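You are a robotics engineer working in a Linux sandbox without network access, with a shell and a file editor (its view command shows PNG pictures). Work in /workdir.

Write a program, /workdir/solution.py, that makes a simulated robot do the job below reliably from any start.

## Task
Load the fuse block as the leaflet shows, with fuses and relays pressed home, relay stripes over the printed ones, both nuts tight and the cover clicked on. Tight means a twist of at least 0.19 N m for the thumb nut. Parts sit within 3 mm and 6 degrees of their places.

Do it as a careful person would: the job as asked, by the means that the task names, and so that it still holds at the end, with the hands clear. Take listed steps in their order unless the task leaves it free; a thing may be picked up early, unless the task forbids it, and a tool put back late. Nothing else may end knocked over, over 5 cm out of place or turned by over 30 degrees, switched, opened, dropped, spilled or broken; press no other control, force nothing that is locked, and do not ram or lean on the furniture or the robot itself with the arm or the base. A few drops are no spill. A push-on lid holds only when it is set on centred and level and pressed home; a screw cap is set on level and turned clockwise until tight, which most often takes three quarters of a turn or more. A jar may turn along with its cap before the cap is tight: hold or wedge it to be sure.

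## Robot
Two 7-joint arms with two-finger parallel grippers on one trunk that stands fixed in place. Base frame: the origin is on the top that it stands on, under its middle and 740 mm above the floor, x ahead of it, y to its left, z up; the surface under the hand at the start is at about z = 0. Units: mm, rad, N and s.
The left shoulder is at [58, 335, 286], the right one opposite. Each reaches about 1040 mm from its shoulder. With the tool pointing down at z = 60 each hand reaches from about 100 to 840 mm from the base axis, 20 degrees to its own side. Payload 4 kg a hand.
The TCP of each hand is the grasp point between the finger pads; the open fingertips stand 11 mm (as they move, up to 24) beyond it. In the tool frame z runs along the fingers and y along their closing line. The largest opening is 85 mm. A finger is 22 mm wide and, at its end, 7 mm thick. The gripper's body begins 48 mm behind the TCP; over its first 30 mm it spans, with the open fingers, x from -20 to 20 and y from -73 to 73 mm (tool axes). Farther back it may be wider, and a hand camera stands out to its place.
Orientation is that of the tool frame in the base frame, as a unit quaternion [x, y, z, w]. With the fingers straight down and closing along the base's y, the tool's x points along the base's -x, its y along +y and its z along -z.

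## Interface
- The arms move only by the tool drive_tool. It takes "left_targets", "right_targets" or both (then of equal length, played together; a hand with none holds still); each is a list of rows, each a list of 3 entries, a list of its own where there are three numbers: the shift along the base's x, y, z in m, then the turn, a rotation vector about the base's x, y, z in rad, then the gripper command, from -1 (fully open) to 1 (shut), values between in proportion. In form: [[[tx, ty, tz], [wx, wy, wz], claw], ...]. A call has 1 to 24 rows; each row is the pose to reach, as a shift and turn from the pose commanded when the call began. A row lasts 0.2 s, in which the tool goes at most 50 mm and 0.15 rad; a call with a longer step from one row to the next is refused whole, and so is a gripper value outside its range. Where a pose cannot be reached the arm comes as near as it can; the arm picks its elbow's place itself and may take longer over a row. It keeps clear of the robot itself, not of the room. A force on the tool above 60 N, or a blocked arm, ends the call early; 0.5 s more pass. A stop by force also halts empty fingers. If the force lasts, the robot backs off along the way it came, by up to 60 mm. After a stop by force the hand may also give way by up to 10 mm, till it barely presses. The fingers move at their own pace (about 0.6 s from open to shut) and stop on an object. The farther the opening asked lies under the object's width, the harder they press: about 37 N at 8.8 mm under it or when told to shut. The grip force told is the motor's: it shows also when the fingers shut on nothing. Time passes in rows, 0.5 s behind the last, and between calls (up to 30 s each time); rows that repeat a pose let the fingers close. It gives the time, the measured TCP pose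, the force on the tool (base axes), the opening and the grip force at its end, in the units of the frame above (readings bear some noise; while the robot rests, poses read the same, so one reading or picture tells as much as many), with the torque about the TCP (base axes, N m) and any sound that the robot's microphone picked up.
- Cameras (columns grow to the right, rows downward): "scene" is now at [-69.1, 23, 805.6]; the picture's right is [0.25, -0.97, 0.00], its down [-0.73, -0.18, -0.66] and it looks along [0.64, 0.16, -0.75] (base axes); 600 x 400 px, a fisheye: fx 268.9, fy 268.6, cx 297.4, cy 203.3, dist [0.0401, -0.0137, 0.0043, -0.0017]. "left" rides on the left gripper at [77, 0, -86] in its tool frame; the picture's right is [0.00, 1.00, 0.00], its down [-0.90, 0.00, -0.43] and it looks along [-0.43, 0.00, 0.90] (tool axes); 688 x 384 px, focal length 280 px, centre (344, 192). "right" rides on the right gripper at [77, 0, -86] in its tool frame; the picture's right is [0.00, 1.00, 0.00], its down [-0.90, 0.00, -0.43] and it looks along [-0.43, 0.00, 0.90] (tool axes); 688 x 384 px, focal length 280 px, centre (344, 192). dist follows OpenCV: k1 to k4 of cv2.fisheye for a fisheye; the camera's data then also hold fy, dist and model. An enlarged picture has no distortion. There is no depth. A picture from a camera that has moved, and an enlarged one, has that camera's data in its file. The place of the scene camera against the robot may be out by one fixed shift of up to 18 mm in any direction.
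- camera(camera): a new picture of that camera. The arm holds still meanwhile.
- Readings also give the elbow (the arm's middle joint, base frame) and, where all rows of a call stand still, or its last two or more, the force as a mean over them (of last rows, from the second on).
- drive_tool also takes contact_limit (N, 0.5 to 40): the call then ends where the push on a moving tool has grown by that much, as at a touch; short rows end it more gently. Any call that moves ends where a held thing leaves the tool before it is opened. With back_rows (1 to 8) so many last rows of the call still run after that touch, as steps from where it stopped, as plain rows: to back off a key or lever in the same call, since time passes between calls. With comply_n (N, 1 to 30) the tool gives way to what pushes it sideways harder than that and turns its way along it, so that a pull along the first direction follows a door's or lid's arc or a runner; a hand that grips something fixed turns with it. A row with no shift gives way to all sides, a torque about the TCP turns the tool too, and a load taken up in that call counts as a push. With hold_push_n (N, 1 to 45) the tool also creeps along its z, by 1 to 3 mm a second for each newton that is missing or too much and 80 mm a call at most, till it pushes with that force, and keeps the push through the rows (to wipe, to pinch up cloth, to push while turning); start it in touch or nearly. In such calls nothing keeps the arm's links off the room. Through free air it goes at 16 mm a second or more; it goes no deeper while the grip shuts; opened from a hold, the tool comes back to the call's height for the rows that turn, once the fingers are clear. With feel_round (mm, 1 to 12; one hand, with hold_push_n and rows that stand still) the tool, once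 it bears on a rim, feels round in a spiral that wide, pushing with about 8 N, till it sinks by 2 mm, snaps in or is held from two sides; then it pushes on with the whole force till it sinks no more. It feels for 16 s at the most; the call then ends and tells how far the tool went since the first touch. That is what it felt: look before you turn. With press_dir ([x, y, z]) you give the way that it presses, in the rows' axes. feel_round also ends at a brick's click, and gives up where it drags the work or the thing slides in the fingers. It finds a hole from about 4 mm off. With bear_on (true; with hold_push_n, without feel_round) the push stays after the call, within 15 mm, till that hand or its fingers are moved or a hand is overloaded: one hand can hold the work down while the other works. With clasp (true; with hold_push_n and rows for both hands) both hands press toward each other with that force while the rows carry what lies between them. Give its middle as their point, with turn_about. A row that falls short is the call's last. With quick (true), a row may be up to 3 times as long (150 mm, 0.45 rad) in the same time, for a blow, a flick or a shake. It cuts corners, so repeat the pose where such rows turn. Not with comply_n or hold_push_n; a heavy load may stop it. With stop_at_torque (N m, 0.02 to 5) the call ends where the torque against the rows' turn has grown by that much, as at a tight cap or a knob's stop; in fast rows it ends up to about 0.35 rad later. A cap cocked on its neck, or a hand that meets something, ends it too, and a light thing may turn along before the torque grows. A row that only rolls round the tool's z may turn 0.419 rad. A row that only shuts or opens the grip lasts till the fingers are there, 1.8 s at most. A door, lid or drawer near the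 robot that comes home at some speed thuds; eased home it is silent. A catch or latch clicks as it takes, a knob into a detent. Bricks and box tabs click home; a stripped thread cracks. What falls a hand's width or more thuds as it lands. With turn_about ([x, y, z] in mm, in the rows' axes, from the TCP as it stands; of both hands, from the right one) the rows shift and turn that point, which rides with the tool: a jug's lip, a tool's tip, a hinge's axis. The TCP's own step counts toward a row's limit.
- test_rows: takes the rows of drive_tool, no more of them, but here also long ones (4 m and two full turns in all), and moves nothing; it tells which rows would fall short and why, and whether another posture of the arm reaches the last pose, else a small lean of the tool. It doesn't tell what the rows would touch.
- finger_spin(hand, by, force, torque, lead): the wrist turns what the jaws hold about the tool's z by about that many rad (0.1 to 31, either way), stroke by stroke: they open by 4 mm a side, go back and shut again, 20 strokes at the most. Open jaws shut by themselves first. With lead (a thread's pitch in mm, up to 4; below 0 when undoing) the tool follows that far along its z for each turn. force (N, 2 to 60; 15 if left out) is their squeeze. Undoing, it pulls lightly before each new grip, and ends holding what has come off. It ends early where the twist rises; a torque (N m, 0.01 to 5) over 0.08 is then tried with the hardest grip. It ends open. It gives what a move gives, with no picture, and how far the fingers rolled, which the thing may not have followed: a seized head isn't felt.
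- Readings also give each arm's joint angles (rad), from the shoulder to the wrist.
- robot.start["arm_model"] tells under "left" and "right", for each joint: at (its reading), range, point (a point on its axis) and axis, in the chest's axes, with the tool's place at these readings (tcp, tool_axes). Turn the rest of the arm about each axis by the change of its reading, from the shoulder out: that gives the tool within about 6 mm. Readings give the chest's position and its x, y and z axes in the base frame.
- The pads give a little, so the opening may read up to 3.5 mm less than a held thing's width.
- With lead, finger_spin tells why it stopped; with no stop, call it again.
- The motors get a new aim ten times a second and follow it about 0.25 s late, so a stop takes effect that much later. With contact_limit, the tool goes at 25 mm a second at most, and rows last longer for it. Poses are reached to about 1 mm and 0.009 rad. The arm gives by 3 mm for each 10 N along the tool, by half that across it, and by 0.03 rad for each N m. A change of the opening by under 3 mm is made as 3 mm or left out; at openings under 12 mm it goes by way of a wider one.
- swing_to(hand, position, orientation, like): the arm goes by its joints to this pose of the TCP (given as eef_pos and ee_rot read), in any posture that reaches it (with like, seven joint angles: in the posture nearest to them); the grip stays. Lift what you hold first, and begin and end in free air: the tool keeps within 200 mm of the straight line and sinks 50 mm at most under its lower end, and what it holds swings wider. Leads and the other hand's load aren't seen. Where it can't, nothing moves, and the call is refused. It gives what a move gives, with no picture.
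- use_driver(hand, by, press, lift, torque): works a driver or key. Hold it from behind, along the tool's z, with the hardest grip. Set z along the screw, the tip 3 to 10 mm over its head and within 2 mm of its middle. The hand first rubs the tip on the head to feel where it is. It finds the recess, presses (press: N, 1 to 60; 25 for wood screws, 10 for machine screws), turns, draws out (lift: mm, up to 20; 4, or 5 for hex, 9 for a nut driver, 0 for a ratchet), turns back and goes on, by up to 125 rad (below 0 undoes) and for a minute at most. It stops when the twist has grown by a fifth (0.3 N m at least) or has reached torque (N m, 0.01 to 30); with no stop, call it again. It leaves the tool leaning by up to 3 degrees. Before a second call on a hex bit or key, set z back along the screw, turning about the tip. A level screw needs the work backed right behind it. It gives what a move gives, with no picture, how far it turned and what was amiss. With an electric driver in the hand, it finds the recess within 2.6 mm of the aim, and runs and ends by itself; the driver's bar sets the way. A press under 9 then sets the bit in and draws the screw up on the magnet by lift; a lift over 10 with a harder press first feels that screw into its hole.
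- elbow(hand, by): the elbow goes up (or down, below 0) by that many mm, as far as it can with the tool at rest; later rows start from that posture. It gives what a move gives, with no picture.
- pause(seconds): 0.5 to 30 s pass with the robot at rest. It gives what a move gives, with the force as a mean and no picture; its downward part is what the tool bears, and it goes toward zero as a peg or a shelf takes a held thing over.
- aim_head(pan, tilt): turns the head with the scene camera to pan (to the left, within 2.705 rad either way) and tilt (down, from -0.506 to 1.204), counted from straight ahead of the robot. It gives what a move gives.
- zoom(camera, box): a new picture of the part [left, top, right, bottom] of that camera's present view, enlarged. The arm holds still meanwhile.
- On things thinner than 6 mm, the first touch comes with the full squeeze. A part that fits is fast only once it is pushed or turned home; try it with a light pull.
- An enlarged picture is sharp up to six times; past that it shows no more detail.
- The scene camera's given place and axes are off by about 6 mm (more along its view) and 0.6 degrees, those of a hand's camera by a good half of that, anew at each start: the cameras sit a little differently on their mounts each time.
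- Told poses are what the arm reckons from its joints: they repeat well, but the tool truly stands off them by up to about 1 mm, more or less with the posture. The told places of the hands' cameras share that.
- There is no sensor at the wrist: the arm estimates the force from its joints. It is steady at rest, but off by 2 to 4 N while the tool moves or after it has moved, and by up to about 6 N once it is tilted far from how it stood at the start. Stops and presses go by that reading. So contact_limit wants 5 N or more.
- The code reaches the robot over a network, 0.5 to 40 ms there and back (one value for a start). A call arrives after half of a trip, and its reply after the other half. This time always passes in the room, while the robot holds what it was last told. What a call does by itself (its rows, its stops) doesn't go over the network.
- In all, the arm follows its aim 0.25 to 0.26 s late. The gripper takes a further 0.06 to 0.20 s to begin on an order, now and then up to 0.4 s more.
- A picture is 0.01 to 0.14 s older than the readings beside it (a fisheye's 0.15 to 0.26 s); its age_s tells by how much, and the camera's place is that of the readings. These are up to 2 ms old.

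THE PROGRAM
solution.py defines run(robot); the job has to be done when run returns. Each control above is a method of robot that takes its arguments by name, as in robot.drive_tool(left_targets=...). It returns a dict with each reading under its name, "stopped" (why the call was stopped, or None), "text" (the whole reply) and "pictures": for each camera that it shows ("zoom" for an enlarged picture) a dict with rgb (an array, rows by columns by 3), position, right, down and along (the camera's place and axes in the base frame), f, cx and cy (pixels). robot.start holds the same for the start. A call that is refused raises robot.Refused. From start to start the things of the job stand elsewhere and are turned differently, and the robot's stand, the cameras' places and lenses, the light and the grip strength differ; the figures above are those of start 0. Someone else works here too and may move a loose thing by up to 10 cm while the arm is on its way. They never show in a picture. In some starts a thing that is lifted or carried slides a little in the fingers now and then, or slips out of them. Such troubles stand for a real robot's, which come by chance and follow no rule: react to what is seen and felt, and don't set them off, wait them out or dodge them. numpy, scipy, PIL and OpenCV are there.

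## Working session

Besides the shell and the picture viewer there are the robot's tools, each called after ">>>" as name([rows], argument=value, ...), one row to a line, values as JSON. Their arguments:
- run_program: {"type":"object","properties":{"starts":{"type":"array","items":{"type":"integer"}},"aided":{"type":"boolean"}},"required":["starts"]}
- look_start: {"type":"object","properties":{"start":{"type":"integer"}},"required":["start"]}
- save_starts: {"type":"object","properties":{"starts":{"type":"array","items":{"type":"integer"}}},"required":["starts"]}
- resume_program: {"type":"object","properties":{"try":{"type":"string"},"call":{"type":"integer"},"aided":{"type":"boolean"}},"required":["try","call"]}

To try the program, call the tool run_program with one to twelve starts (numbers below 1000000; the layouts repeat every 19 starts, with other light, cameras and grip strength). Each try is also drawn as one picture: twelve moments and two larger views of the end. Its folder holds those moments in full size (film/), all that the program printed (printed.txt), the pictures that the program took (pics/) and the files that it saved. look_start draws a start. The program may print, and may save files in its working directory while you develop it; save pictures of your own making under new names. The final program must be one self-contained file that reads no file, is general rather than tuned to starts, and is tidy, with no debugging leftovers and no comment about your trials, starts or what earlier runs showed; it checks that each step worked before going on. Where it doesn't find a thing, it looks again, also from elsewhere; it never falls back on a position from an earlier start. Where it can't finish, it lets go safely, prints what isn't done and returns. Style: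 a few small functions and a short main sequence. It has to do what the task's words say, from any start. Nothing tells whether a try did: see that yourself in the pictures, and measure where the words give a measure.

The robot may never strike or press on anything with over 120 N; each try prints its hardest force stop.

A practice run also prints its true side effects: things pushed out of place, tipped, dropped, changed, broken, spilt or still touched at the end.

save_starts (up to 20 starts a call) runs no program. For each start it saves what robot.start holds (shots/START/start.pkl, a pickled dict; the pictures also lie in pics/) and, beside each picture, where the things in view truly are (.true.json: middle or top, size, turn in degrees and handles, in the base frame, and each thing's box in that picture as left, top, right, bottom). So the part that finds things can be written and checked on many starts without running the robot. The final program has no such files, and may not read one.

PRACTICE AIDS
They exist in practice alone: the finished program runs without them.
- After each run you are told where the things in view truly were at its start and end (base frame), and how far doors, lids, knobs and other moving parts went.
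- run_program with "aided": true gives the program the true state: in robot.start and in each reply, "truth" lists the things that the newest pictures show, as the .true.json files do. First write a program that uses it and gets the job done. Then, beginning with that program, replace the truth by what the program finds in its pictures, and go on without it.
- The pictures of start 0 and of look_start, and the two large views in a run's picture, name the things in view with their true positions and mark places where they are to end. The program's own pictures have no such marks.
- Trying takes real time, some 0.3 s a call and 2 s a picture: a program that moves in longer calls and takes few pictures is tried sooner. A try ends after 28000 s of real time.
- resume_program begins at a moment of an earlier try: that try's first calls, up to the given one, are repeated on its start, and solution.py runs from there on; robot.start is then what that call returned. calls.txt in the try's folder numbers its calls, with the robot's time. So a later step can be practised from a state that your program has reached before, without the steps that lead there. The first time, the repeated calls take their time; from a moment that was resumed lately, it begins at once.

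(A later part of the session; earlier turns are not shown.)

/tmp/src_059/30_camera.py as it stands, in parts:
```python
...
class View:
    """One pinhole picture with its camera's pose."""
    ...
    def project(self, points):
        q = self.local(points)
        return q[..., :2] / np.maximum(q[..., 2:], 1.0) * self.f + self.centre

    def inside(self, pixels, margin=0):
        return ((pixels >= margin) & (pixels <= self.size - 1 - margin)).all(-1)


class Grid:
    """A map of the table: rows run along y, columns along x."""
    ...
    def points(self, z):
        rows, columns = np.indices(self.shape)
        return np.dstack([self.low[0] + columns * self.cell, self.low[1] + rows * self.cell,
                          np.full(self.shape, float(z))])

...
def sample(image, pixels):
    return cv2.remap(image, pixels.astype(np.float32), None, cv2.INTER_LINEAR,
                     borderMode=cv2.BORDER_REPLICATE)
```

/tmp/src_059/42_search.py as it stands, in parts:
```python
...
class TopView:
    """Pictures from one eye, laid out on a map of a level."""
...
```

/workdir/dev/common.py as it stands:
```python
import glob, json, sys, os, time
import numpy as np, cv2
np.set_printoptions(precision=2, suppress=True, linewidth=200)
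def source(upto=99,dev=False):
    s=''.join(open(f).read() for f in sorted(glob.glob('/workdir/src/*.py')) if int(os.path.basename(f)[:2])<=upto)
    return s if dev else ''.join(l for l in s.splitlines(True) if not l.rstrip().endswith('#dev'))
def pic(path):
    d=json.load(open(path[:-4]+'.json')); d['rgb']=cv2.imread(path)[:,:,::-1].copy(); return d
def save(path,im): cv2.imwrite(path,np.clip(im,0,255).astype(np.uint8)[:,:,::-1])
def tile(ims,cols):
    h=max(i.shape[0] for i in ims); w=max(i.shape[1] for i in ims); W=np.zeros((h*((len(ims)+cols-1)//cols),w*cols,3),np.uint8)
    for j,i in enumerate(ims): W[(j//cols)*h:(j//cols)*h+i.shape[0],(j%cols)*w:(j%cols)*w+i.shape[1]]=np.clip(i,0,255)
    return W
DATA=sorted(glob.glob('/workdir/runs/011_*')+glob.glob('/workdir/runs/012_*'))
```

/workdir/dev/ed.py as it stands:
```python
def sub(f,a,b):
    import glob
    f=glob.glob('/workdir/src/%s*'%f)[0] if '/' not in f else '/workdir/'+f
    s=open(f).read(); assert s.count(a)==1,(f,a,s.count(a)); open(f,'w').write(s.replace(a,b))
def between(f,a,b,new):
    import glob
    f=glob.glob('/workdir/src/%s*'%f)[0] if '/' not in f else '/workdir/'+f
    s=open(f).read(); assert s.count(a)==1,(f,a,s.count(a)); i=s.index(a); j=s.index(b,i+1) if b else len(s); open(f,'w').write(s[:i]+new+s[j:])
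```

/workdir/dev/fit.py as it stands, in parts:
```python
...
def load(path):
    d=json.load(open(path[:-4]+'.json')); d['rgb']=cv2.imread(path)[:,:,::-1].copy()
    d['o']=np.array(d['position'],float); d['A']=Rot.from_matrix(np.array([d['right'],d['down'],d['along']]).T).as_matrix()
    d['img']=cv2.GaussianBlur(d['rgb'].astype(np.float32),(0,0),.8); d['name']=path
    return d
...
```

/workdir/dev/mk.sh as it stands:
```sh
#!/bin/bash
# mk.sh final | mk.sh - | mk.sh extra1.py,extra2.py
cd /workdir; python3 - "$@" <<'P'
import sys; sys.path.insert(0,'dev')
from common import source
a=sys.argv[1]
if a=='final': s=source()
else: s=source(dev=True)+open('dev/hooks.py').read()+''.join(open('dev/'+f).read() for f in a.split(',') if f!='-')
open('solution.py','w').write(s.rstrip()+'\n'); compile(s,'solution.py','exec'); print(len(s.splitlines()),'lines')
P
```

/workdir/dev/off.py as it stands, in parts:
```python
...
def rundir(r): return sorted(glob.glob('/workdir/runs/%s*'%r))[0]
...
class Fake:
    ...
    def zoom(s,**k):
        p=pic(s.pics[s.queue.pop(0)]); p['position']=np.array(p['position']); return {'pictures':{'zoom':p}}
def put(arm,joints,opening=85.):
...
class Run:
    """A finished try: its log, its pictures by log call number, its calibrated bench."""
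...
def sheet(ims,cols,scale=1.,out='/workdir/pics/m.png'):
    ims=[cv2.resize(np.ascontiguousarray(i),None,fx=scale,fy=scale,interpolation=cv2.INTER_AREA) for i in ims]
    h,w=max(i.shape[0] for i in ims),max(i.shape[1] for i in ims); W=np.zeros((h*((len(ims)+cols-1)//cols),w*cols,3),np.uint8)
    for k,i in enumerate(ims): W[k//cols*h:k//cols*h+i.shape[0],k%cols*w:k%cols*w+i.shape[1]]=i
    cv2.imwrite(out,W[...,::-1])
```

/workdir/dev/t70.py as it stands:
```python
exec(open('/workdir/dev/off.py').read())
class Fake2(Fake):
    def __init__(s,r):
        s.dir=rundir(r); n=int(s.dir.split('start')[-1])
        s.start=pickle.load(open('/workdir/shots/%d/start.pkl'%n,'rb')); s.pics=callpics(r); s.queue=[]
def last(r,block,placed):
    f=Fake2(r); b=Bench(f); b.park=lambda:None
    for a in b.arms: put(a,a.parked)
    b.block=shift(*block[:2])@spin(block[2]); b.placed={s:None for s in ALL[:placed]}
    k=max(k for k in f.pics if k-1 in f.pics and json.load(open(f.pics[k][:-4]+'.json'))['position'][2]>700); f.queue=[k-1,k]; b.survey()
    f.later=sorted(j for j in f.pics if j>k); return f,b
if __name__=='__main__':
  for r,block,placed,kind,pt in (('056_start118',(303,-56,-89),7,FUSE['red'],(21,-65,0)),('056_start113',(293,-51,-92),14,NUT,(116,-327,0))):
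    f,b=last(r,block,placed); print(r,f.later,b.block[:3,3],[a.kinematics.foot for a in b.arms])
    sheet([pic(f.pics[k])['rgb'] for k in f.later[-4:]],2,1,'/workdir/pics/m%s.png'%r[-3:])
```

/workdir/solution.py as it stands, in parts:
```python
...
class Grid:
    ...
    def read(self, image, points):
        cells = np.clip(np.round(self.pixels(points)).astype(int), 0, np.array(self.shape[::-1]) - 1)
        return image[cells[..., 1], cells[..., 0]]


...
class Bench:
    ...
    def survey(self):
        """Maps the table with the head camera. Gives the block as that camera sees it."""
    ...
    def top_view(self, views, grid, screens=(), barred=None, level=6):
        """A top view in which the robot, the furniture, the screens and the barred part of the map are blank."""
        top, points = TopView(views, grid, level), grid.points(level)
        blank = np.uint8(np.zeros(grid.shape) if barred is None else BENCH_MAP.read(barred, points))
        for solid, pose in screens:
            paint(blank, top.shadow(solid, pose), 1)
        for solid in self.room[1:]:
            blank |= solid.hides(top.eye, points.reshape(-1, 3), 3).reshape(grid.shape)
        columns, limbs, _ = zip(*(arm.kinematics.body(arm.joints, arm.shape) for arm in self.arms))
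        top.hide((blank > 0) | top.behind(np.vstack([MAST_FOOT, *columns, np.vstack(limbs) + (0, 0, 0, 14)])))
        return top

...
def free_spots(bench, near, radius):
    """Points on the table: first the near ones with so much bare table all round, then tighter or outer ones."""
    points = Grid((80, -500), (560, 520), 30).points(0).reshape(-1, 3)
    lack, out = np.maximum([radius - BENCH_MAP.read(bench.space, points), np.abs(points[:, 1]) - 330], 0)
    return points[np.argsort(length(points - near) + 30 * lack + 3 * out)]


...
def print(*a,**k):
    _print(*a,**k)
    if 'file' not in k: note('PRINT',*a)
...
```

View /workdir/pics/m.png

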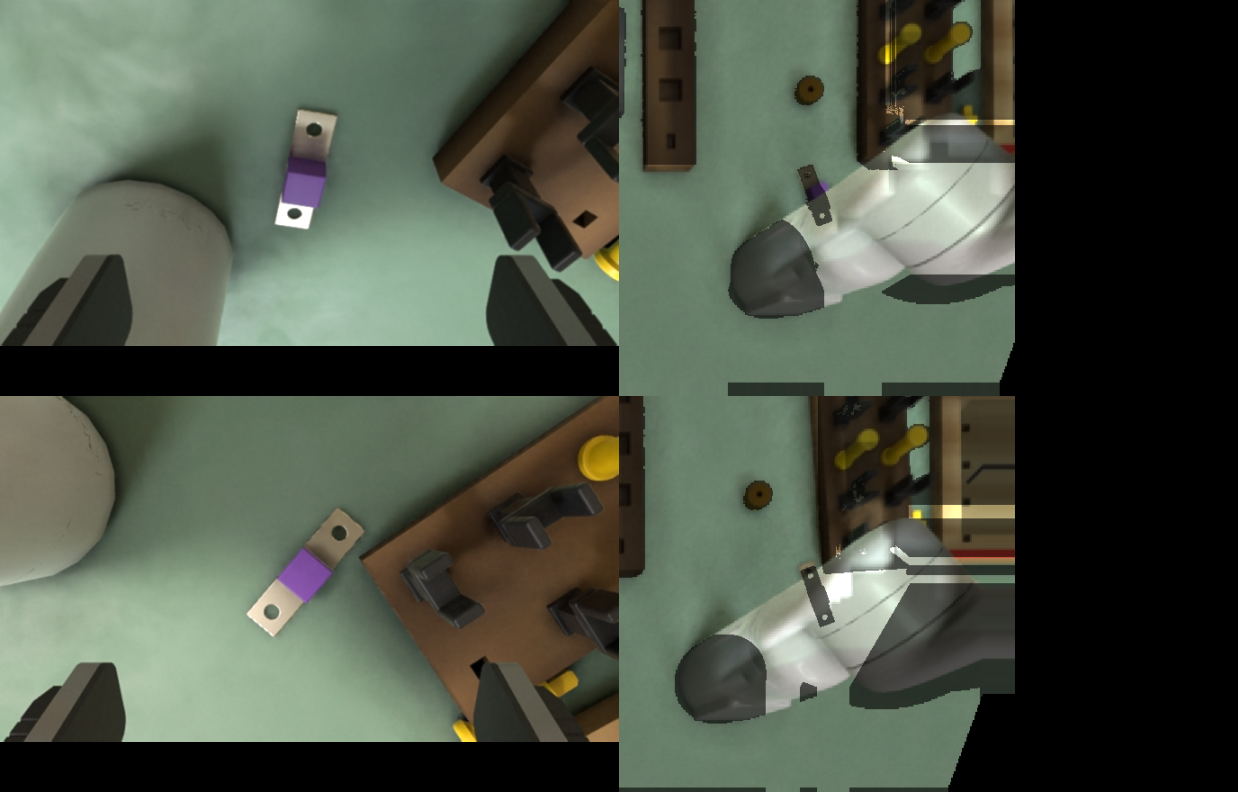

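```bash
cd /workdir && PYTHONPATH=dev python3 - <<'P'
from ed import *
sub('60','''BENCH_MAP.read(barred, points))
''','''BENCH_MAP.read(barred, points))
        blank[[0, -1]] = blank[:, [0, -1]] = 1
''')
P
python3 dev/t77.py | cut -c1-150; cat > dev/t78.py <<'P'
__name__='x'
exec(open('/workdir/dev/t70.py').read())
import importlib
for r in ('055_start98','055_start103','055_start107','053_start90'):
    R=Run(r); b=R.survey(R.surveys[1]); print(r,len(b.room),b.off_limits.mean().round(3),b.outside.mean().round(3),b.room[0].corners[:,0].min(),b.space.max().round(),free_spots(b,np.array([200,200,0]),50)[0])
P
python3 dev/t78.py | grep -v find; git --version >/dev/null 2>&1; mv src src_new; cp -r /tmp/src_056 src; sed -i 's/b.outside.mean().round(3),//' dev/t78.py; python3 dev/t78.py | grep -v find; rm -r src; mv src_new src
dev/mk.sh final && grep -n "note\b\|note_\|#dev\|truth\|open(" solution.py; awk 'length>120' solution.py | wc -l; cp solution.py /tmp/final_060.py; cp -r src /tmp/src_060; diff /tmp/final_056.py solution.py | grep -c '^>'
```

```text
find 0.85
find 0.79
plans [(15, None), (60, None)]
right tip [ 140.7 -377.6   19. ] z [-0.57 -0.   -0.82] x [ 0. -1. -0.] move [10. 59. -0.] over 0.45 0.0 cpu 0.7
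left tip [ 141.5 -380.5   19. ] z [-0.5  -0.29 -0.82] x [ 0.5  -0.87  0.  ] move [10. 59. -0.] over 0.46 0.01 cpu 0.8
left tip [ 138.6 -382.1   21.3] z [-0.5  -0.29 -0.82] x [ 0.71  0.41 -0.57] move [30. 52. -0.] over 0.22 0.21 cpu 0.8
right tip [ 137.4 -377.6   21.3] z [-0.57 -0.   -0.82] x [ 0.82 -0.   -0.57] move [10. 59. -0.] over 0.6 0.09 cpu 0.9
find 0.78
plans [(15, ('right', np.float64(68.0), array([-0.17,  0.47, -0.87]))), (60, ('right', np.float64(68.0), array([-0.17,  0.47, -0.87])))]
left tip [ 153.  -444.9   20. ] z [-0.35 -0.61 -0.71] x [ 0.87 -0.5   0.  ] move [10. 59. -0.] over 0.3 0.03 cpu 0.7
right tip [ 150.5 -443.5   19. ] z [-0.5  -0.29 -0.82] x [ 0.5  -0.87  0.  ] move [10. 59. -0.] over 0.5 0.03 cpu 0.8
left tip [ 150.3 -449.6   18.8] z [-0.17 -0.3  -0.94] x [ 0.47  0.81 -0.34] move [30. 52. -0.] over 0.79 0.0 cpu 0.8
left tip [ 151.  -448.4   21.3] z [-0.29 -0.5  -0.82] x [-0.41 -0.71  0.57] move [30. 52. -0.] over 0.56 0.08 cpu 0.8
find 0.77
examine q 0.86 [ 16.  -58.7   4.6] [1. 0. 0.] 411.133056640625 0.6331943 True
plans [(15, None), (60, None)]
left tip [ 10.6 -59.6  17.1] z [-0.61  0.35 -0.71] x [-0.61  0.35  0.71] move [ 56. -21.   0.] over 0.08 0.19 cpu 1.1
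left tip [ 12.4 -60.6  13.3] z [-0.5   0.29 -0.82] x [-0.5  -0.87 -0.  ] move [ 56. -21.   0.] over 0.37 0.24 cpu 1.1
right tip [ 13.4 -67.4  14.2] z [-0.71 -0.   -0.71] x [-0.  1.  0.] move [ 56. -21.   0.] over 0.25 0.12 cpu 1.2
find 0.77
examine q 0.87 [ 116.9 -327.4   13. ] [1. 0. 0.] 126.1912841796875 0.41374192 True
plans [(15, None), (60, None)]
right tip [ 121.9 -327.    31.7] z [-0.82  0.   -0.57] x [ 0. -1. -0.] move [56. 21.  0.] over 0.08 0.03 cpu 0.7
right tip [ 122.4 -325.    31.7] z [-0.71  0.41 -0.57] x [0.5  0.87 0.  ] move [56. 21.  0.] over 0.14 0.03 cpu 0.8
right tip [ 123.4 -322.8   30.9] z [-0.35  0.61 -0.71] x [-0.87 -0.5  -0.  ] move [56. 21.  0.] over 0.47 0.01 cpu 0.8
055_start98 3 0.086 0.064 712.5 148.0 [140. 190.   0.]
055_start103 3 0.11 0.096 687.0 148.0 [110.  70.   0.]
055_start107 3 0.086 0.064 712.5 148.0 [170. 130.   0.]
053_start90 3 0.085 0.064 712.5 151.0 [170. 190.   0.]
055_start98 3 0.086 712.5 148.0 [140. 190.   0.]
055_start103 3 0.11 687.0 148.0 [110.  70.   0.]
055_start107 3 0.087 712.5 148.0 [170. 130.   0.]
053_start90 3 0.085 712.5 151.0 [170. 190.   0.]
1902 lines
0
67
```

>>> run_program(starts=[122,123,124,125,126,127,128,129,130,131,132,133], aided=false)

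```text
start 122: the program ran to its end; ended at 3315 s after 1926 calls; force stops 0; side effects: none; picture: runs/060_start122/film.png
truly, at the start (base frame, mm): fuse block middle [277.0, 38.0, 23.0], turned -94.0 degrees; main fuse link middle [68.0, -171.0, 8.0], turned 74.0 degrees; yellow fuse middle [411.0, 210.0, 5.0], turned -159.0 degrees; red fuse middle [109.0, 198.0, 5.0], turned -2.0 degrees; green fuse middle [157.0, 308.0, 5.0], turned 116.0 degrees; blue fuse middle [408.0, 145.0, 5.0], turned -125.0 degrees; yellow fuse middle [224.0, 352.0, 5.0], turned -81.0 degrees; orange fuse middle [36.0, 242.0, 5.0], turned 41.0 degrees; green fuse middle [284.0, 377.0, 5.0], turned -17.0 degrees; red fuse middle [136.0, 130.0, 5.0], turned -47.0 degrees; blue fuse middle [361.0, 349.0, 5.0], turned 3.0 degrees; relay middle [170.0, 28.0, 14.0], turned -161.0 degrees; relay middle [122.0, -41.0, 14.0], turned -95.0 degrees; relay middle [423.0, -154.0, 14.0], turned -153.0 degrees; thumb nut middle [347.0, -335.0, 7.0], turned 36.0 degrees; thumb nut middle [424.0, -241.0, 7.0], turned 19.0 degrees
truly, at the end (base frame, mm): fuse block middle [277.0, 32.0, 23.0], turned -93.0 degrees; main fuse link middle [304.0, -36.0, 35.0], turned -93.0 degrees; fuse puller middle [242.0, -65.0, 25.0], turned 86.0 degrees; yellow fuse middle [250.0, 125.0, 27.0], turned -93.0 degrees; red fuse middle [249.0, 105.0, 27.0], turned 87.0 degrees; green fuse middle [245.0, 5.0, 27.0], turned 87.0 degrees; blue fuse middle [243.0, -35.0, 27.0], turned -93.0 degrees; yellow fuse middle [247.0, 45.0, 27.0], turned 87.0 degrees; orange fuse middle [246.0, 25.0, 27.0], turned 87.0 degrees; green fuse middle [249.0, 85.0, 27.0], turned -93.0 degrees; red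 fuse middle [244.0, -15.0, 27.0], turned 87.0 degrees; blue fuse middle [248.0, 65.0, 27.0], turned -93.0 degrees; relay middle [307.0, 36.0, 28.0], turned -93.0 degrees; relay middle [311.0, 120.0, 27.0], turned -93.0 degrees; relay middle [309.0, 78.0, 28.0], turned -92.0 degrees; thumb nut middle [305.0, -12.0, 37.0], turned 83.0 degrees
red fuse 8: stopped in row 2 (left hand): the held thing left the tool; the commanded pose is now the measured one
relay 3: stopped in row 5 (left hand): the held thing left the tool; the commanded pose is now the measured one
The fuse block is loaded.

start 123: the program ran to its end; ended at 3394 s after 2036 calls; force stops 0; side effects: none; picture: runs/060_start123/film.png
truly, at the start (base frame, mm): fuse block middle [378.0, -208.0, 23.0], turned 89.0 degrees; main fuse link middle [175.0, -374.0, 8.0], turned 136.0 degrees; yellow fuse middle [341.0, 163.0, 5.0], turned -95.0 degrees; red fuse middle [541.0, 147.0, 5.0], turned 17.0 degrees; green fuse middle [470.0, 131.0, 5.0], turned -29.0 degrees; blue fuse middle [192.0, 58.0, 5.0], turned -19.0 degrees; yellow fuse middle [492.0, -231.0, 5.0], turned -151.0 degrees; orange fuse middle [481.0, -69.0, 5.0], turned -57.0 degrees; green fuse middle [83.0, 98.0, 5.0], turned -104.0 degrees; red fuse middle [474.0, 24.0, 5.0], turned -91.0 degrees; blue fuse middle [374.0, -56.0, 5.0], turned -82.0 degrees; relay middle [445.0, -459.0, 14.0], turned -131.0 degrees; relay middle [244.0, -411.0, 14.0], turned 131.0 degrees; relay middle [374.0, -414.0, 14.0], turned 149.0 degrees; thumb nut middle [253.0, -473.0, 7.0], turned 74.0 degrees; fuse cover middle [165.0, -136.0, 15.0], turned -108.0 degrees
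truly, at the end (base frame, mm): fuse block middle [376.0, -207.0, 23.0], turned 90.0 degrees; main fuse link middle [346.0, -141.0, 35.0], turned -90.0 degrees; fuse puller middle [407.0, -109.0, 25.0], turned 90.0 degrees; yellow fuse middle [407.0, -219.0, 27.0], turned -90.0 degrees; red fuse middle [407.0, -159.0, 27.0], turned -90.0 degrees; green fuse middle [407.0, -259.0, 27.0], turned -90.0 degrees; blue fuse middle [407.0, -139.0, 27.0], turned -90.0 degrees; yellow fuse middle [407.0, -299.0, 27.0], turned 90.0 degrees; orange fuse middle [407.0, -199.0, 27.0], turned 90.0 degrees; green fuse middle [407.0, -179.0, 27.0], turned 90.0 degrees; red fuse middle [407.0, -279.0, 27.0], turned -90.0 degrees; blue fuse middle [407.0, -239.0, 27.0], turned 90.0 degrees; relay middle [346.0, -297.0, 27.0], turned 92.0 degrees; relay middle [346.0, -255.0, 27.0], turned 91.0 degrees; relay middle [346.0, -213.0, 27.0], turned 90.0 degrees; thumb nut middle [346.0, -115.0, 37.0], turned 162.0 degrees
nut 2: stopped in row 8 (left hand): the held thing left the tool; the commanded pose is now the measured one
nut 2: stopped in row 4 (right hand): the held thing left the tool; the commanded pose is now the measured one
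nut 2: the part is not where it should be in the fingers
The fuse block is loaded.

start 124: the program ran to its end; ended at 3069 s after 1790 calls; force stops 0; side effects: none; picture: runs/060_start124/film.png
truly, at the start (base frame, mm): fuse block middle [330.0, 120.0, 23.0], turned -90.0 degrees; main fuse link middle [185.0, -166.0, 8.0], turned -82.0 degrees; yellow fuse middle [202.0, 240.0, 5.0], turned 156.0 degrees; red fuse middle [239.0, 154.0, 5.0], turned 102.0 degrees; green fuse middle [192.0, 69.0, 5.0], turned -133.0 degrees; blue fuse middle [403.0, 261.0, 5.0], turned 60.0 degrees; yellow fuse middle [529.0, 403.0, 5.0], turned -35.0 degrees; orange fuse middle [473.0, 253.0, 5.0], turned 81.0 degrees; green fuse middle [488.0, 124.0, 5.0], turned 172.0 degrees; red fuse middle [402.0, 432.0, 5.0], turned -61.0 degrees; blue fuse middle [354.0, 261.0, 5.0], turned 100.0 degrees; relay middle [141.0, -14.0, 14.0], turned 104.0 degrees; relay middle [166.0, 130.0, 14.0], turned -46.0 degrees; relay middle [471.0, -55.0, 14.0], turned 119.0 degrees; thumb nut middle [202.0, -4.0, 7.0], turned -58.0 degrees; thumb nut middle [353.0, -206.0, 7.0], turned -40.0 degrees
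truly, at the end (base frame, mm): fuse block middle [325.0, 116.0, 23.0], turned -91.0 degrees; main fuse link middle [354.0, 49.0, 35.0], turned -90.0 degrees; yellow fuse middle [294.0, 128.0, 27.0], turned 89.0 degrees; red fuse middle [294.0, 68.0, 27.0], turned 89.0 degrees; green fuse middle [295.0, 168.0, 27.0], turned -91.0 degrees; blue fuse middle [295.0, 148.0, 27.0], turned -91.0 degrees; yellow fuse middle [295.0, 208.0, 27.0], turned -91.0 degrees; orange fuse middle [294.0, 108.0, 27.0], turned -91.0 degrees; green fuse middle [294.0, 88.0, 27.0], turned -91.0 degrees; red fuse middle [295.0, 188.0, 27.0], turned -91.0 degrees; blue fuse middle [294.0, 48.0, 27.0], turned -91.0 degrees; relay middle [355.0, 164.0, 28.0], turned -90.0 degrees; relay middle [356.0, 206.0, 27.0], turned -89.0 degrees; relay middle [355.0, 122.0, 28.0], turned -90.0 degrees; thumb nut middle [354.0, 24.0, 37.0], turned -94.0 degrees; thumb nut middle [355.0, 74.0, 37.0], turned -168.0 degrees
yellow fuse 1: the fingers missed the part
The fuse block is loaded.

start 125: the program ran to its end; ended at 2731 s after 1598 calls; force stops 0; side effects: none; picture: runs/060_start125/film.png
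truly, at the start (base frame, mm): fuse block middle [346.0, -49.0, 23.0], turned -90.0 degrees; main fuse link middle [476.0, -249.0, 8.0], turned -87.0 degrees; fuse puller middle [412.0, -330.0, 19.0], turned -65.0 degrees; yellow fuse middle [250.0, 332.0, 5.0], turned -73.0 degrees; red fuse middle [307.0, 326.0, 5.0], turned -81.0 degrees; green fuse middle [200.0, -65.0, 5.0], turned -33.0 degrees; blue fuse middle [147.0, 0.0, 5.0], turned -150.0 degrees; yellow fuse middle [480.0, 150.0, 5.0], turned 41.0 degrees; orange fuse middle [493.0, 84.0, 5.0], turned -179.0 degrees; green fuse middle [123.0, 169.0, 5.0], turned -157.0 degrees; red fuse middle [185.0, 132.0, 5.0], turned -25.0 degrees; blue fuse middle [418.0, 346.0, 5.0], turned -96.0 degrees; relay middle [146.0, -81.0, 14.0], turned 91.0 degrees; relay middle [349.0, -387.0, 14.0], turned -74.0 degrees; relay middle [239.0, -151.0, 14.0], turned 112.0 degrees; thumb nut middle [114.0, -168.0, 7.0], turned -37.0 degrees
truly, at the end (base frame, mm): fuse block middle [342.0, -43.0, 23.0], turned -91.0 degrees; main fuse link middle [370.0, -110.0, 35.0], turned -91.0 degrees; fuse puller middle [309.0, -140.0, 25.0], turned -92.0 degrees; yellow fuse middle [311.0, -30.0, 27.0], turned 89.0 degrees; red fuse middle [310.0, -90.0, 27.0], turned 89.0 degrees; green fuse middle [312.0, 10.0, 27.0], turned 89.0 degrees; blue fuse middle [312.0, -10.0, 27.0], turned 89.0 degrees; yellow fuse middle [312.0, 50.0, 27.0], turned -91.0 degrees; orange fuse middle [311.0, -50.0, 27.0], turned -91.0 degrees; green fuse middle [310.0, -70.0, 27.0], turned 89.0 degrees; red fuse middle [312.0, 30.0, 27.0], turned 89.0 degrees; blue fuse middle [310.0, -110.0, 27.0], turned -91.0 degrees; relay middle [373.0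, 47.0, 27.0], turned -91.0 degrees; relay middle [373.0, 5.0, 28.0], turned -90.0 degrees; relay middle [372.0, -37.0, 27.0], turned -91.0 degrees; thumb nut middle [370.0, -135.0, 37.0], turned -98.0 degrees
The fuse block is loaded.

start 126: the program ran to its end; ended at 3078 s after 1805 calls; force stops 0; side effects: none; picture: runs/060_start126/film.png
truly, at the start (base frame, mm): fuse block middle [320.0, 46.0, 23.0], turned -86.0 degrees; main fuse link middle [506.0, -254.0, 8.0], turned -17.0 degrees; fuse puller middle [168.0, 21.0, 19.0], turned 5.0 degrees; yellow fuse middle [472.0, 194.0, 5.0], turned -64.0 degrees; red fuse middle [79.0, 133.0, 5.0], turned 69.0 degrees; green fuse middle [343.0, 302.0, 26.0], turned -90.0 degrees; blue fuse middle [481.0, 262.0, 5.0], turned 8.0 degrees; yellow fuse middle [172.0, 205.0, 5.0], turned -46.0 degrees; orange fuse middle [195.0, 69.0, 5.0], turned 101.0 degrees; green fuse middle [419.0, 136.0, 5.0], turned 14.0 degrees; red fuse middle [398.0, 349.0, 5.0], turned 27.0 degrees; blue fuse middle [329.0, 392.0, 5.0], turned -143.0 degrees; relay middle [169.0, -127.0, 14.0], turned 165.0 degrees; relay middle [227.0, -230.0, 14.0], turned 105.0 degrees; relay middle [318.0, -265.0, 14.0], turned -68.0 degrees; thumb nut middle [126.0, -206.0, 7.0], turned -134.0 degrees
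truly, at the end (base frame, mm): fuse block middle [315.0, 38.0, 23.0], turned -88.0 degrees; main fuse link middle [348.0, -27.0, 35.0], turned 93.0 degrees; fuse puller middle [288.0, -61.0, 25.0], turned 92.0 degrees; yellow fuse middle [280.0, 128.0, 27.0], turned -88.0 degrees; red fuse middle [281.0, 108.0, 27.0], turned 92.0 degrees; green fuse middle [285.0, 9.0, 27.0], turned -88.0 degrees; blue fuse middle [287.0, -31.0, 27.0], turned -88.0 degrees; yellow fuse middle [283.0, 48.0, 27.0], turned 92.0 degrees; orange fuse middle [284.0, 29.0, 27.0], turned -88.0 degrees; green fuse middle [282.0, 88.0, 27.0], turned -88.0 degrees; red fuse middle [286.0, -11.0, 27.0], turned -88.0 degrees; blue fuse middle [282.0, 68.0, 27.0], turned -88.0 degrees; relay middle [344.0, 45.0, 28.0], turned -88.0 degrees; relay middle [341.0, 129.0, 27.0], turned -87.0 degrees; relay middle [342.0, 87.0, 28.0], turned -88.0 degrees; thumb nut middle [346.0, -3.0, 37.0], turned -6.0 degrees
yellow fuse 1: stopped (right hand): the held thing left the tool; the commanded pose is now the measured one
yellow fuse 1: the part is no longer there
yellow fuse 1: the part does not click home
red fuse 8: stopped (left hand): the held thing left the tool; the commanded pose is now the measured one
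nut 1: stopped in row 6 (left hand): the held thing left the tool; the commanded pose is now the measured one
The fuse block is loaded.

start 127: the program ran to its end; ended at 3254 s after 1820 calls; force stops 0; side effects: none; picture: runs/060_start127/film.png
truly, at the start (base frame, mm): fuse block middle [291.0, -4.0, 23.0], turned -88.0 degrees; main fuse link middle [169.0, -335.0, 8.0], turned -7.0 degrees; fuse puller middle [334.0, -244.0, 19.0], turned -162.0 degrees; yellow fuse middle [494.0, 82.0, 5.0], turned -79.0 degrees; red fuse middle [217.0, 390.0, 5.0], turned -19.0 degrees; green fuse middle [160.0, 23.0, 5.0], turned 153.0 degrees; blue fuse middle [271.0, 319.0, 5.0], turned 68.0 degrees; yellow fuse middle [354.0, 313.0, 5.0], turned 171.0 degrees; orange fuse middle [152.0, 342.0, 5.0], turned 136.0 degrees; green fuse middle [50.0, 118.0, 5.0], turned -121.0 degrees; red fuse middle [178.0, 184.0, 5.0], turned 143.0 degrees; blue fuse middle [487.0, 243.0, 5.0], turned -109.0 degrees; relay middle [160.0, -166.0, 14.0], turned 179.0 degrees; relay middle [487.0, -216.0, 14.0], turned -28.0 degrees; relay middle [200.0, -173.0, 14.0], turned 141.0 degrees; thumb nut middle [268.0, -257.0, 7.0], turned -155.0 degrees
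truly, at the end (base frame, mm): fuse block middle [288.0, -10.0, 23.0], turned -89.0 degrees; main fuse link middle [319.0, -76.0, 35.0], turned 91.0 degrees; fuse puller middle [259.0, -109.0, 25.0], turned -89.0 degrees; yellow fuse middle [255.0, 81.0, 27.0], turned -89.0 degrees; red fuse middle [258.0, -59.0, 27.0], turned 91.0 degrees; green fuse middle [256.0, 41.0, 27.0], turned -89.0 degrees; blue fuse middle [257.0, 21.0, 27.0], turned -89.0 degrees; yellow fuse middle [257.0, 1.0, 27.0], turned -89.0 degrees; orange fuse middle [257.0, -19.0, 27.0], turned 91.0 degrees; green fuse middle [258.0, -39.0, 27.0], turned 91.0 degrees; red fuse middle [256.0, 61.0, 27.0], turned 91.0 degrees; blue fuse middle [259.0, -79.0, 27.0], turned -89.0 degrees; relay middle [316.0, 81.0, 27.0], turned -89.0 degrees; relay middle [318.0, -3.0, 28.0], turned -89.0 degrees; relay middle [317.0, 39.0, 28.0], turned -89.0 degrees; thumb nut middle [319.0, -51.0, 37.0], turned 169.0 degrees
yellow fuse 5: the fingers missed the part
The fuse block is loaded.

start 128: the program ran to its end; ended at 2793 s after 1608 calls; force stops 0; side effects: none; picture: runs/060_start128/film.png
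truly, at the start (base frame, mm): fuse block middle [338.0, 3.0, 23.0], turned -91.0 degrees; main fuse link middle [506.0, -257.0, 8.0], turned 135.0 degrees; yellow fuse middle [468.0, 143.0, 5.0], turned 63.0 degrees; red fuse middle [74.0, 178.0, 5.0], turned -41.0 degrees; green fuse middle [455.0, 206.0, 5.0], turned -176.0 degrees; blue fuse middle [292.0, 161.0, 5.0], turned -17.0 degrees; yellow fuse middle [365.0, 404.0, 5.0], turned 125.0 degrees; orange fuse middle [178.0, 93.0, 5.0], turned -103.0 degrees; green fuse middle [486.0, 284.0, 5.0], turned -32.0 degrees; red fuse middle [402.0, 155.0, 5.0], turned 92.0 degrees; blue fuse middle [502.0, 210.0, 5.0], turned 7.0 degrees; relay middle [172.0, -159.0, 14.0], turned 142.0 degrees; relay middle [225.0, 1.0, 14.0], turned 173.0 degrees; relay middle [379.0, -227.0, 16.0], turned 25.0 degrees; thumb nut middle [244.0, -235.0, 7.0], turned 121.0 degrees; thumb nut middle [368.0, -251.0, 7.0], turned 152.0 degrees
truly, at the end (base frame, mm): fuse block middle [334.0, 0.0, 23.0], turned -92.0 degrees; main fuse link middle [362.0, -68.0, 35.0], turned -92.0 degrees; yellow fuse middle [306.0, 93.0, 27.0], turned -92.0 degrees; red fuse middle [302.0, -47.0, 27.0], turned 88.0 degrees; green fuse middle [302.0, -27.0, 27.0], turned -92.0 degrees; blue fuse middle [301.0, -67.0, 27.0], turned 88.0 degrees; yellow fuse middle [304.0, 13.0, 27.0], turned -92.0 degrees; orange fuse middle [303.0, -7.0, 27.0], turned -92.0 degrees; green fuse middle [305.0, 53.0, 27.0], turned -92.0 degrees; red fuse middle [306.0, 73.0, 27.0], turned -92.0 degrees; blue fuse middle [304.0, 33.0, 27.0], turned -92.0 degrees; relay middle [367.0, 89.0, 27.0], turned -92.0 degrees; relay middle [365.0, 47.0, 28.0], turned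 -92.0 degrees; relay middle [364.0, 5.0, 29.0], turned -92.0 degrees; thumb nut middle [363.0, -43.0, 37.0], turned 129.0 degrees; thumb nut middle [361.0, -93.0, 37.0], turned 127.0 degrees
The fuse block is loaded.

start 129: the program ran to its end; ended at 2978 s after 1731 calls; force stops 0; side effects: none; picture: runs/060_start129/film.png
truly, at the start (base frame, mm): fuse block middle [198.0, 11.0, 23.0], turned -90.0 degrees; main fuse link middle [528.0, -149.0, 8.0], turned 9.0 degrees; fuse puller middle [295.0, -322.0, 19.0], turned 65.0 degrees; yellow fuse middle [127.0, 195.0, 5.0], turned 53.0 degrees; red fuse middle [310.0, 46.0, 5.0], turned -165.0 degrees; green fuse middle [361.0, 363.0, 5.0], turned 121.0 degrees; blue fuse middle [430.0, 390.0, 5.0], turned 82.0 degrees; yellow fuse middle [336.0, 102.0, 5.0], turned -179.0 degrees; orange fuse middle [463.0, 186.0, 5.0], turned -61.0 degrees; green fuse middle [336.0, -15.0, 5.0], turned 56.0 degrees; red fuse middle [167.0, 273.0, 5.0], turned -41.0 degrees; blue fuse middle [81.0, 81.0, 5.0], turned 63.0 degrees; relay middle [416.0, -93.0, 14.0], turned 147.0 degrees; relay middle [219.0, -210.0, 14.0], turned 1.0 degrees; relay middle [417.0, -304.0, 14.0], turned 117.0 degrees; thumb nut middle [289.0, -223.0, 7.0], turned 29.0 degrees
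truly, at the end (base frame, mm): fuse block middle [195.0, 9.0, 23.0], turned -90.0 degrees; main fuse link middle [226.0, -58.0, 35.0], turned 90.0 degrees; yellow fuse middle [163.0, 101.0, 27.0], turned 90.0 degrees; red fuse middle [165.0, -39.0, 27.0], turned -90.0 degrees; green fuse middle [164.0, 61.0, 27.0], turned -90.0 degrees; blue fuse middle [164.0, 41.0, 27.0], turned -90.0 degrees; yellow fuse middle [165.0, 21.0, 27.0], turned -90.0 degrees; orange fuse middle [165.0, 1.0, 27.0], turned -90.0 degrees; green fuse middle [164.0, -19.0, 27.0], turned 90.0 degrees; red fuse middle [164.0, 81.0, 27.0], turned 90.0 degrees; blue fuse middle [165.0, -59.0, 27.0], turned 90.0 degrees; relay middle [225.0, 15.0, 27.0], turned -89.0 degrees; relay middle [225.0, 57.0, 28.0], turned -89.0 degrees; relay middle [225.0, 99.0, 27.0], turned -90.0 degrees; thumb nut middle [226.0, -33.0, 37.0], turned 41.0 degrees; thumb nut middle [226.0, -83.0, 37.0], turned 41.0 degrees
blue fuse 4: the fingers missed the part
main link: the fingers missed the part
The fuse block is loaded.

start 130: the program ran to its end; ended at 2957 s after 1696 calls; force stops 0; side effects: none; picture: runs/060_start130/film.png
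truly, at the start (base frame, mm): fuse block middle [345.0, 6.0, 23.0], turned -92.0 degrees; main fuse link middle [395.0, -290.0, 8.0], turned -137.0 degrees; fuse puller middle [148.0, -186.0, 19.0], turned -16.0 degrees; yellow fuse middle [486.0, 166.0, 5.0], turned 105.0 degrees; red fuse middle [136.0, 175.0, 5.0], turned 175.0 degrees; green fuse middle [428.0, 377.0, 5.0], turned 105.0 degrees; blue fuse middle [475.0, 262.0, 5.0], turned 26.0 degrees; yellow fuse middle [197.0, 149.0, 5.0], turned 76.0 degrees; orange fuse middle [254.0, 328.0, 5.0], turned 161.0 degrees; green fuse middle [155.0, 323.0, 5.0], turned 35.0 degrees; red fuse middle [168.0, -30.0, 5.0], turned 139.0 degrees; blue fuse middle [328.0, 349.0, 5.0], turned 88.0 degrees; relay middle [129.0, -86.0, 14.0], turned -178.0 degrees; relay middle [179.0, 84.0, 14.0], turned -102.0 degrees; relay middle [484.0, -167.0, 14.0], turned 127.0 degrees; thumb nut middle [168.0, -92.0, 7.0], turned 29.0 degrees
truly, at the end (base frame, mm): fuse block middle [339.0, 5.0, 23.0], turned -95.0 degrees; main fuse link middle [363.0, -64.0, 35.0], turned -95.0 degrees; fuse puller middle [300.0, -90.0, 25.0], turned -95.0 degrees; yellow fuse middle [310.0, 20.0, 27.0], turned -95.0 degrees; red fuse middle [314.0, 80.0, 27.0], turned 85.0 degrees; green fuse middle [313.0, 60.0, 27.0], turned -95.0 degrees; blue fuse middle [303.0, -60.0, 27.0], turned -95.0 degrees; yellow fuse middle [316.0, 100.0, 27.0], turned 85.0 degrees; orange fuse middle [308.0, 0.0, 27.0], turned 85.0 degrees; green fuse middle [306.0, -20.0, 27.0], turned 85.0 degrees; red fuse middle [305.0, -40.0, 27.0], turned 85.0 degrees; blue fuse middle [311.0, 40.0, 27.0], turned -95.0 degrees; relay middle [370.0, 9.0, 28.0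], turned -95.0 degrees; relay middle [373.0, 51.0, 27.0], turned -95.0 degrees; relay middle [376.0, 93.0, 27.0], turned -94.0 degrees; thumb nut middle [362.0, -89.0, 37.0], turned 6.0 degrees
main link: the part is stuck half way
main link: the part is stuck half way
The fuse block is loaded.

start 131: the program ran to its end; ended at 3104 s after 1826 calls; force stops 0; side effects: none; picture: runs/060_start131/film.png
truly, at the start (base frame, mm): fuse block middle [323.0, 141.0, 23.0], turned -91.0 degrees; main fuse link middle [273.0, -163.0, 8.0], turned 82.0 degrees; yellow fuse middle [374.0, 441.0, 5.0], turned -158.0 degrees; red fuse middle [220.0, 64.0, 5.0], turned 59.0 degrees; green fuse middle [568.0, 301.0, 5.0], turned -46.0 degrees; blue fuse middle [243.0, 452.0, 5.0], turned -161.0 degrees; yellow fuse middle [191.0, 341.0, 5.0], turned -92.0 degrees; orange fuse middle [467.0, 283.0, 5.0], turned -76.0 degrees; green fuse middle [130.0, 67.0, 5.0], turned 135.0 degrees; red fuse middle [141.0, 247.0, 5.0], turned 99.0 degrees; blue fuse middle [558.0, 243.0, 5.0], turned -84.0 degrees; relay middle [294.0, -28.0, 14.0], turned -175.0 degrees; relay middle [214.0, 194.0, 14.0], turned 156.0 degrees; relay middle [407.0, -156.0, 14.0], turned 162.0 degrees; thumb nut middle [100.0, 144.0, 7.0], turned 130.0 degrees; thumb nut middle [367.0, -209.0, 7.0], turned -65.0 degrees
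truly, at the end (base frame, mm): fuse block middle [317.0, 141.0, 23.0], turned -93.0 degrees; main fuse link middle [343.0, 73.0, 35.0], turned 87.0 degrees; yellow fuse middle [291.0, 234.0, 27.0], turned -93.0 degrees; red fuse middle [290.0, 215.0, 27.0], turned -93.0 degrees; green fuse middle [289.0, 195.0, 27.0], turned -93.0 degrees; blue fuse middle [283.0, 75.0, 27.0], turned -93.0 degrees; yellow fuse middle [287.0, 155.0, 27.0], turned 87.0 degrees; orange fuse middle [286.0, 135.0, 27.0], turned -93.0 degrees; green fuse middle [285.0, 115.0, 27.0], turned 87.0 degrees; red fuse middle [284.0, 95.0, 27.0], turned 87.0 degrees; blue fuse middle [288.0, 175.0, 27.0], turned -93.0 degrees; relay middle [349.0, 187.0, 28.0], turned -93.0 degrees; relay middle [352.0, 229.0, 27.0], turned -93.0 degrees; relay middle [347.0, 145.0, 28.0], turned -93.0 degrees; thumb nut middle [345.0, 97.0, 37.0], turned 172.0 degrees; thumb nut middle [342.0, 48.0, 37.0], turned -166.0 degrees
relay 2: stopped in row 6 (right hand): the held thing left the tool; the commanded pose is now the measured one
nut 2: stopped (right hand): the held thing left the tool; the commanded pose is now the measured one
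The fuse block is loaded.

start 132: the program ran to its end; ended at 3551 s after 2042 calls; force stops 0; side effects: none; picture: runs/060_start132/film.png
truly, at the start (base frame, mm): fuse block middle [295.0, -49.0, 23.0], turned -92.0 degrees; yellow fuse middle [290.0, 310.0, 5.0], turned -169.0 degrees; red fuse middle [94.0, 105.0, 5.0], turned 177.0 degrees; green fuse middle [411.0, 283.0, 5.0], turned -89.0 degrees; blue fuse middle [16.0, 201.0, 5.0], turned -121.0 degrees; yellow fuse middle [406.0, 108.0, 5.0], turned 89.0 degrees; orange fuse middle [154.0, 175.0, 5.0], turned 102.0 degrees; green fuse middle [131.0, -24.0, 5.0], turned 83.0 degrees; red fuse middle [478.0, 231.0, 5.0], turned -76.0 degrees; blue fuse middle [438.0, 172.0, 5.0], turned -168.0 degrees; relay middle [195.0, 65.0, 14.0], turned -62.0 degrees; relay middle [136.0, -211.0, 14.0], turned 166.0 degrees; relay middle [192.0, -277.0, 14.0], turned 139.0 degrees; thumb nut middle [117.0, -108.0, 7.0], turned 23.0 degrees; thumb nut middle [260.0, -368.0, 7.0], turned 152.0 degrees; fuse cover middle [404.0, -23.0, 15.0], turned -85.0 degrees
truly, at the end (base frame, mm): fuse block middle [299.0, -54.0, 23.0], turned -97.0 degrees; main fuse link middle [320.0, -124.0, 35.0], turned 82.0 degrees; fuse puller middle [256.0, -147.0, 25.0], turned 82.0 degrees; yellow fuse middle [270.0, -38.0, 27.0], turned 83.0 degrees; red fuse middle [278.0, 21.0, 27.0], turned 83.0 degrees; green fuse middle [275.0, 2.0, 27.0], turned -97.0 degrees; blue fuse middle [273.0, -18.0, 27.0], turned 83.0 degrees; yellow fuse middle [281.0, 41.0, 27.0], turned -97.0 degrees; orange fuse middle [268.0, -58.0, 27.0], turned 83.0 degrees; green fuse middle [265.0, -78.0, 27.0],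 turned 83.0 degrees; red fuse middle [263.0, -98.0, 27.0], turned -97.0 degrees; blue fuse middle [260.0, -117.0, 27.0], turned -97.0 degrees; relay middle [341.0, 31.0, 27.0], turned -97.0 degrees; relay middle [335.0, -10.0, 27.0], turned -97.0 degrees; relay middle [330.0, -52.0, 28.0], turned -98.0 degrees; thumb nut middle [317.0, -149.0, 37.0], turned 78.0 degrees
orange fuse 6: the part is no longer there
nut 2: stopped in row 4 (left hand): the held thing left the tool; the commanded pose is now the measured one
nut 2: the part is not where it should be in the fingers
nut 2: the part is not where it should be in the fingers
The fuse block is loaded.

start 133: the program ran to its end; ended at 3017 s after 1708 calls; force stops 0; side effects: none; picture: runs/060_start133/film.png
truly, at the start (base frame, mm): fuse block middle [329.0, 52.0, 23.0], turned 91.0 degrees; main fuse link middle [446.0, -266.0, 8.0], turned 30.0 degrees; yellow fuse middle [222.0, -29.0, 5.0], turned 156.0 degrees; red fuse middle [64.0, 109.0, 5.0], turned 162.0 degrees; blue fuse middle [389.0, 447.0, 5.0], turned 63.0 degrees; yellow fuse middle [463.0, 266.0, 5.0], turned -34.0 degrees; orange fuse middle [407.0, 66.0, 5.0], turned 13.0 degrees; green fuse middle [438.0, 171.0, 5.0], turned -6.0 degrees; red fuse middle [163.0, 126.0, 5.0], turned -83.0 degrees; blue fuse middle [126.0, 280.0, 5.0], turned 42.0 degrees; relay middle [289.0, -298.0, 14.0], turned -2.0 degrees; relay middle [480.0, -164.0, 14.0], turned -128.0 degrees; relay middle [199.0, 91.0, 14.0], turned -101.0 degrees; thumb nut middle [149.0, -5.0, 7.0], turned 159.0 degrees; thumb nut middle [189.0, 60.0, 7.0], turned -172.0 degrees; fuse cover middle [469.0, 30.0, 15.0], turned 90.0 degrees
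truly, at the end (base frame, mm): fuse block middle [324.0, 60.0, 23.0], turned 94.0 degrees; main fuse link middle [290.0, 124.0, 35.0], turned 92.0 degrees; fuse puller middle [349.0, 159.0, 25.0], turned 95.0 degrees; yellow fuse middle [361.0, -30.0, 27.0], turned 94.0 degrees; red fuse middle [359.0, -10.0, 27.0], turned 94.0 degrees; green fuse middle [353.0, 90.0, 27.0], turned 94.0 degrees; blue fuse middle [357.0, 30.0, 27.0], turned -86.0 degrees; yellow fuse middle [356.0, 50.0, 27.0], turned -86.0 degrees; orange fuse middle [354.0, 70.0, 27.0], turned -86.0 degrees; green fuse middle [358.0, 10.0, 27.0], turned -86.0 degrees; red fuse middle [352.0, 109.0, 27.0], turned 94.0 degrees; blue fuse middle [351.0, 129.0, 27.0], turned -86.0 degrees; relay middle [294.0, 52.0, 27.0], turned 94.0 degrees; relay middle [299.0, -32.0, 27.0], turned 94.0 degrees; relay middle [297.0, 10.0, 27.0], turned 93.0 degrees; thumb nut middle [288.0, 150.0, 37.0], turned -146.0 degrees
red fuse 8: the fingers came down on something
The fuse block is loaded.
```

```bash
cd /workdir && ls runs/060_start122/film && cat > dev/t80.py <<'P'
exec(open('/workdir/dev/off.py').read())
B={122:(277,32),123:(376,-207),124:(325,116),125:(342,-43),126:(315,38),127:(288,-10),128:(334,0),129:(195,9),130:(339,5),131:(317,141),132:(299,-54),133:(324,60)}
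ims=[]
for n,(x,y) in B.items():
    d=rundir('060_start%d'%n); fs=sorted(glob.glob(d+'/pics/*_zoom.png'),key=lambda f:int(os.path.basename(f).split('_')[0]))
    heads=[f for f in fs if json.load(open(f[:-4]+'.json'))['position'][2]>700][-2:]
    g=Grid((x-75,y-135),(x+95,y+135),0.6); t=TopView([View(pic(f)) for f in (heads if y>0 else heads[::-1])],g,30)
    im=np.zeros(g.shape+(3,),np.float32); seen=np.zeros(g.shape,bool)
    for f in heads:
        v=View(pic(f)); px=v.project(g.points(30)); new=v.inside(px)&~seen; im[new]=sample(v.rgb,px)[new]; seen|=new
    im=np.ascontiguousarray(np.clip(np.rot90(im)[:,::-1],0,255).astype(np.uint8)); cv2.putText(im,str(n),(4,18),0,0.6,(255,255,0),2); ims.append(im)
sheet(ims,3,1)
P
python3 dev/t80.py; python3 -c "
import cv2,glob
for f in sorted(glob.glob('/workdir/runs/060_start122/film/*')): print(f,cv2.imread(f).shape if f.endswith(('png','jpg')) else '')"
```

```text
00_0s.png
01_81s.png
02_153s.png
03_296s.png
04_573s.png
05_890s.png
06_1095s.png
07_1494s.png
08_2040s.png
09_2647s.png
10_2935s.png
11_3315s.png
/workdir/runs/060_start122/film/00_0s.png (400, 640, 3)
/workdir/runs/060_start122/film/01_81s.png (400, 640, 3)
/workdir/runs/060_start122/film/02_153s.png (400, 640, 3)
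/workdir/runs/060_start122/film/03_296s.png (400, 640, 3)
/workdir/runs/060_start122/film/04_573s.png (400, 640, 3)
/workdir/runs/060_start122/film/05_890s.png (400, 640, 3)
/workdir/runs/060_start122/film/06_1095s.png (400, 640, 3)
/workdir/runs/060_start122/film/07_1494s.png (400, 640, 3)
/workdir/runs/060_start122/film/08_2040s.png (400, 640, 3)
/workdir/runs/060_start122/film/09_2647s.png (400, 640, 3)
/workdir/runs/060_start122/film/10_2935s.png (400, 640, 3)
/workdir/runs/060_start122/film/11_3315s.png (400, 640, 3)
```

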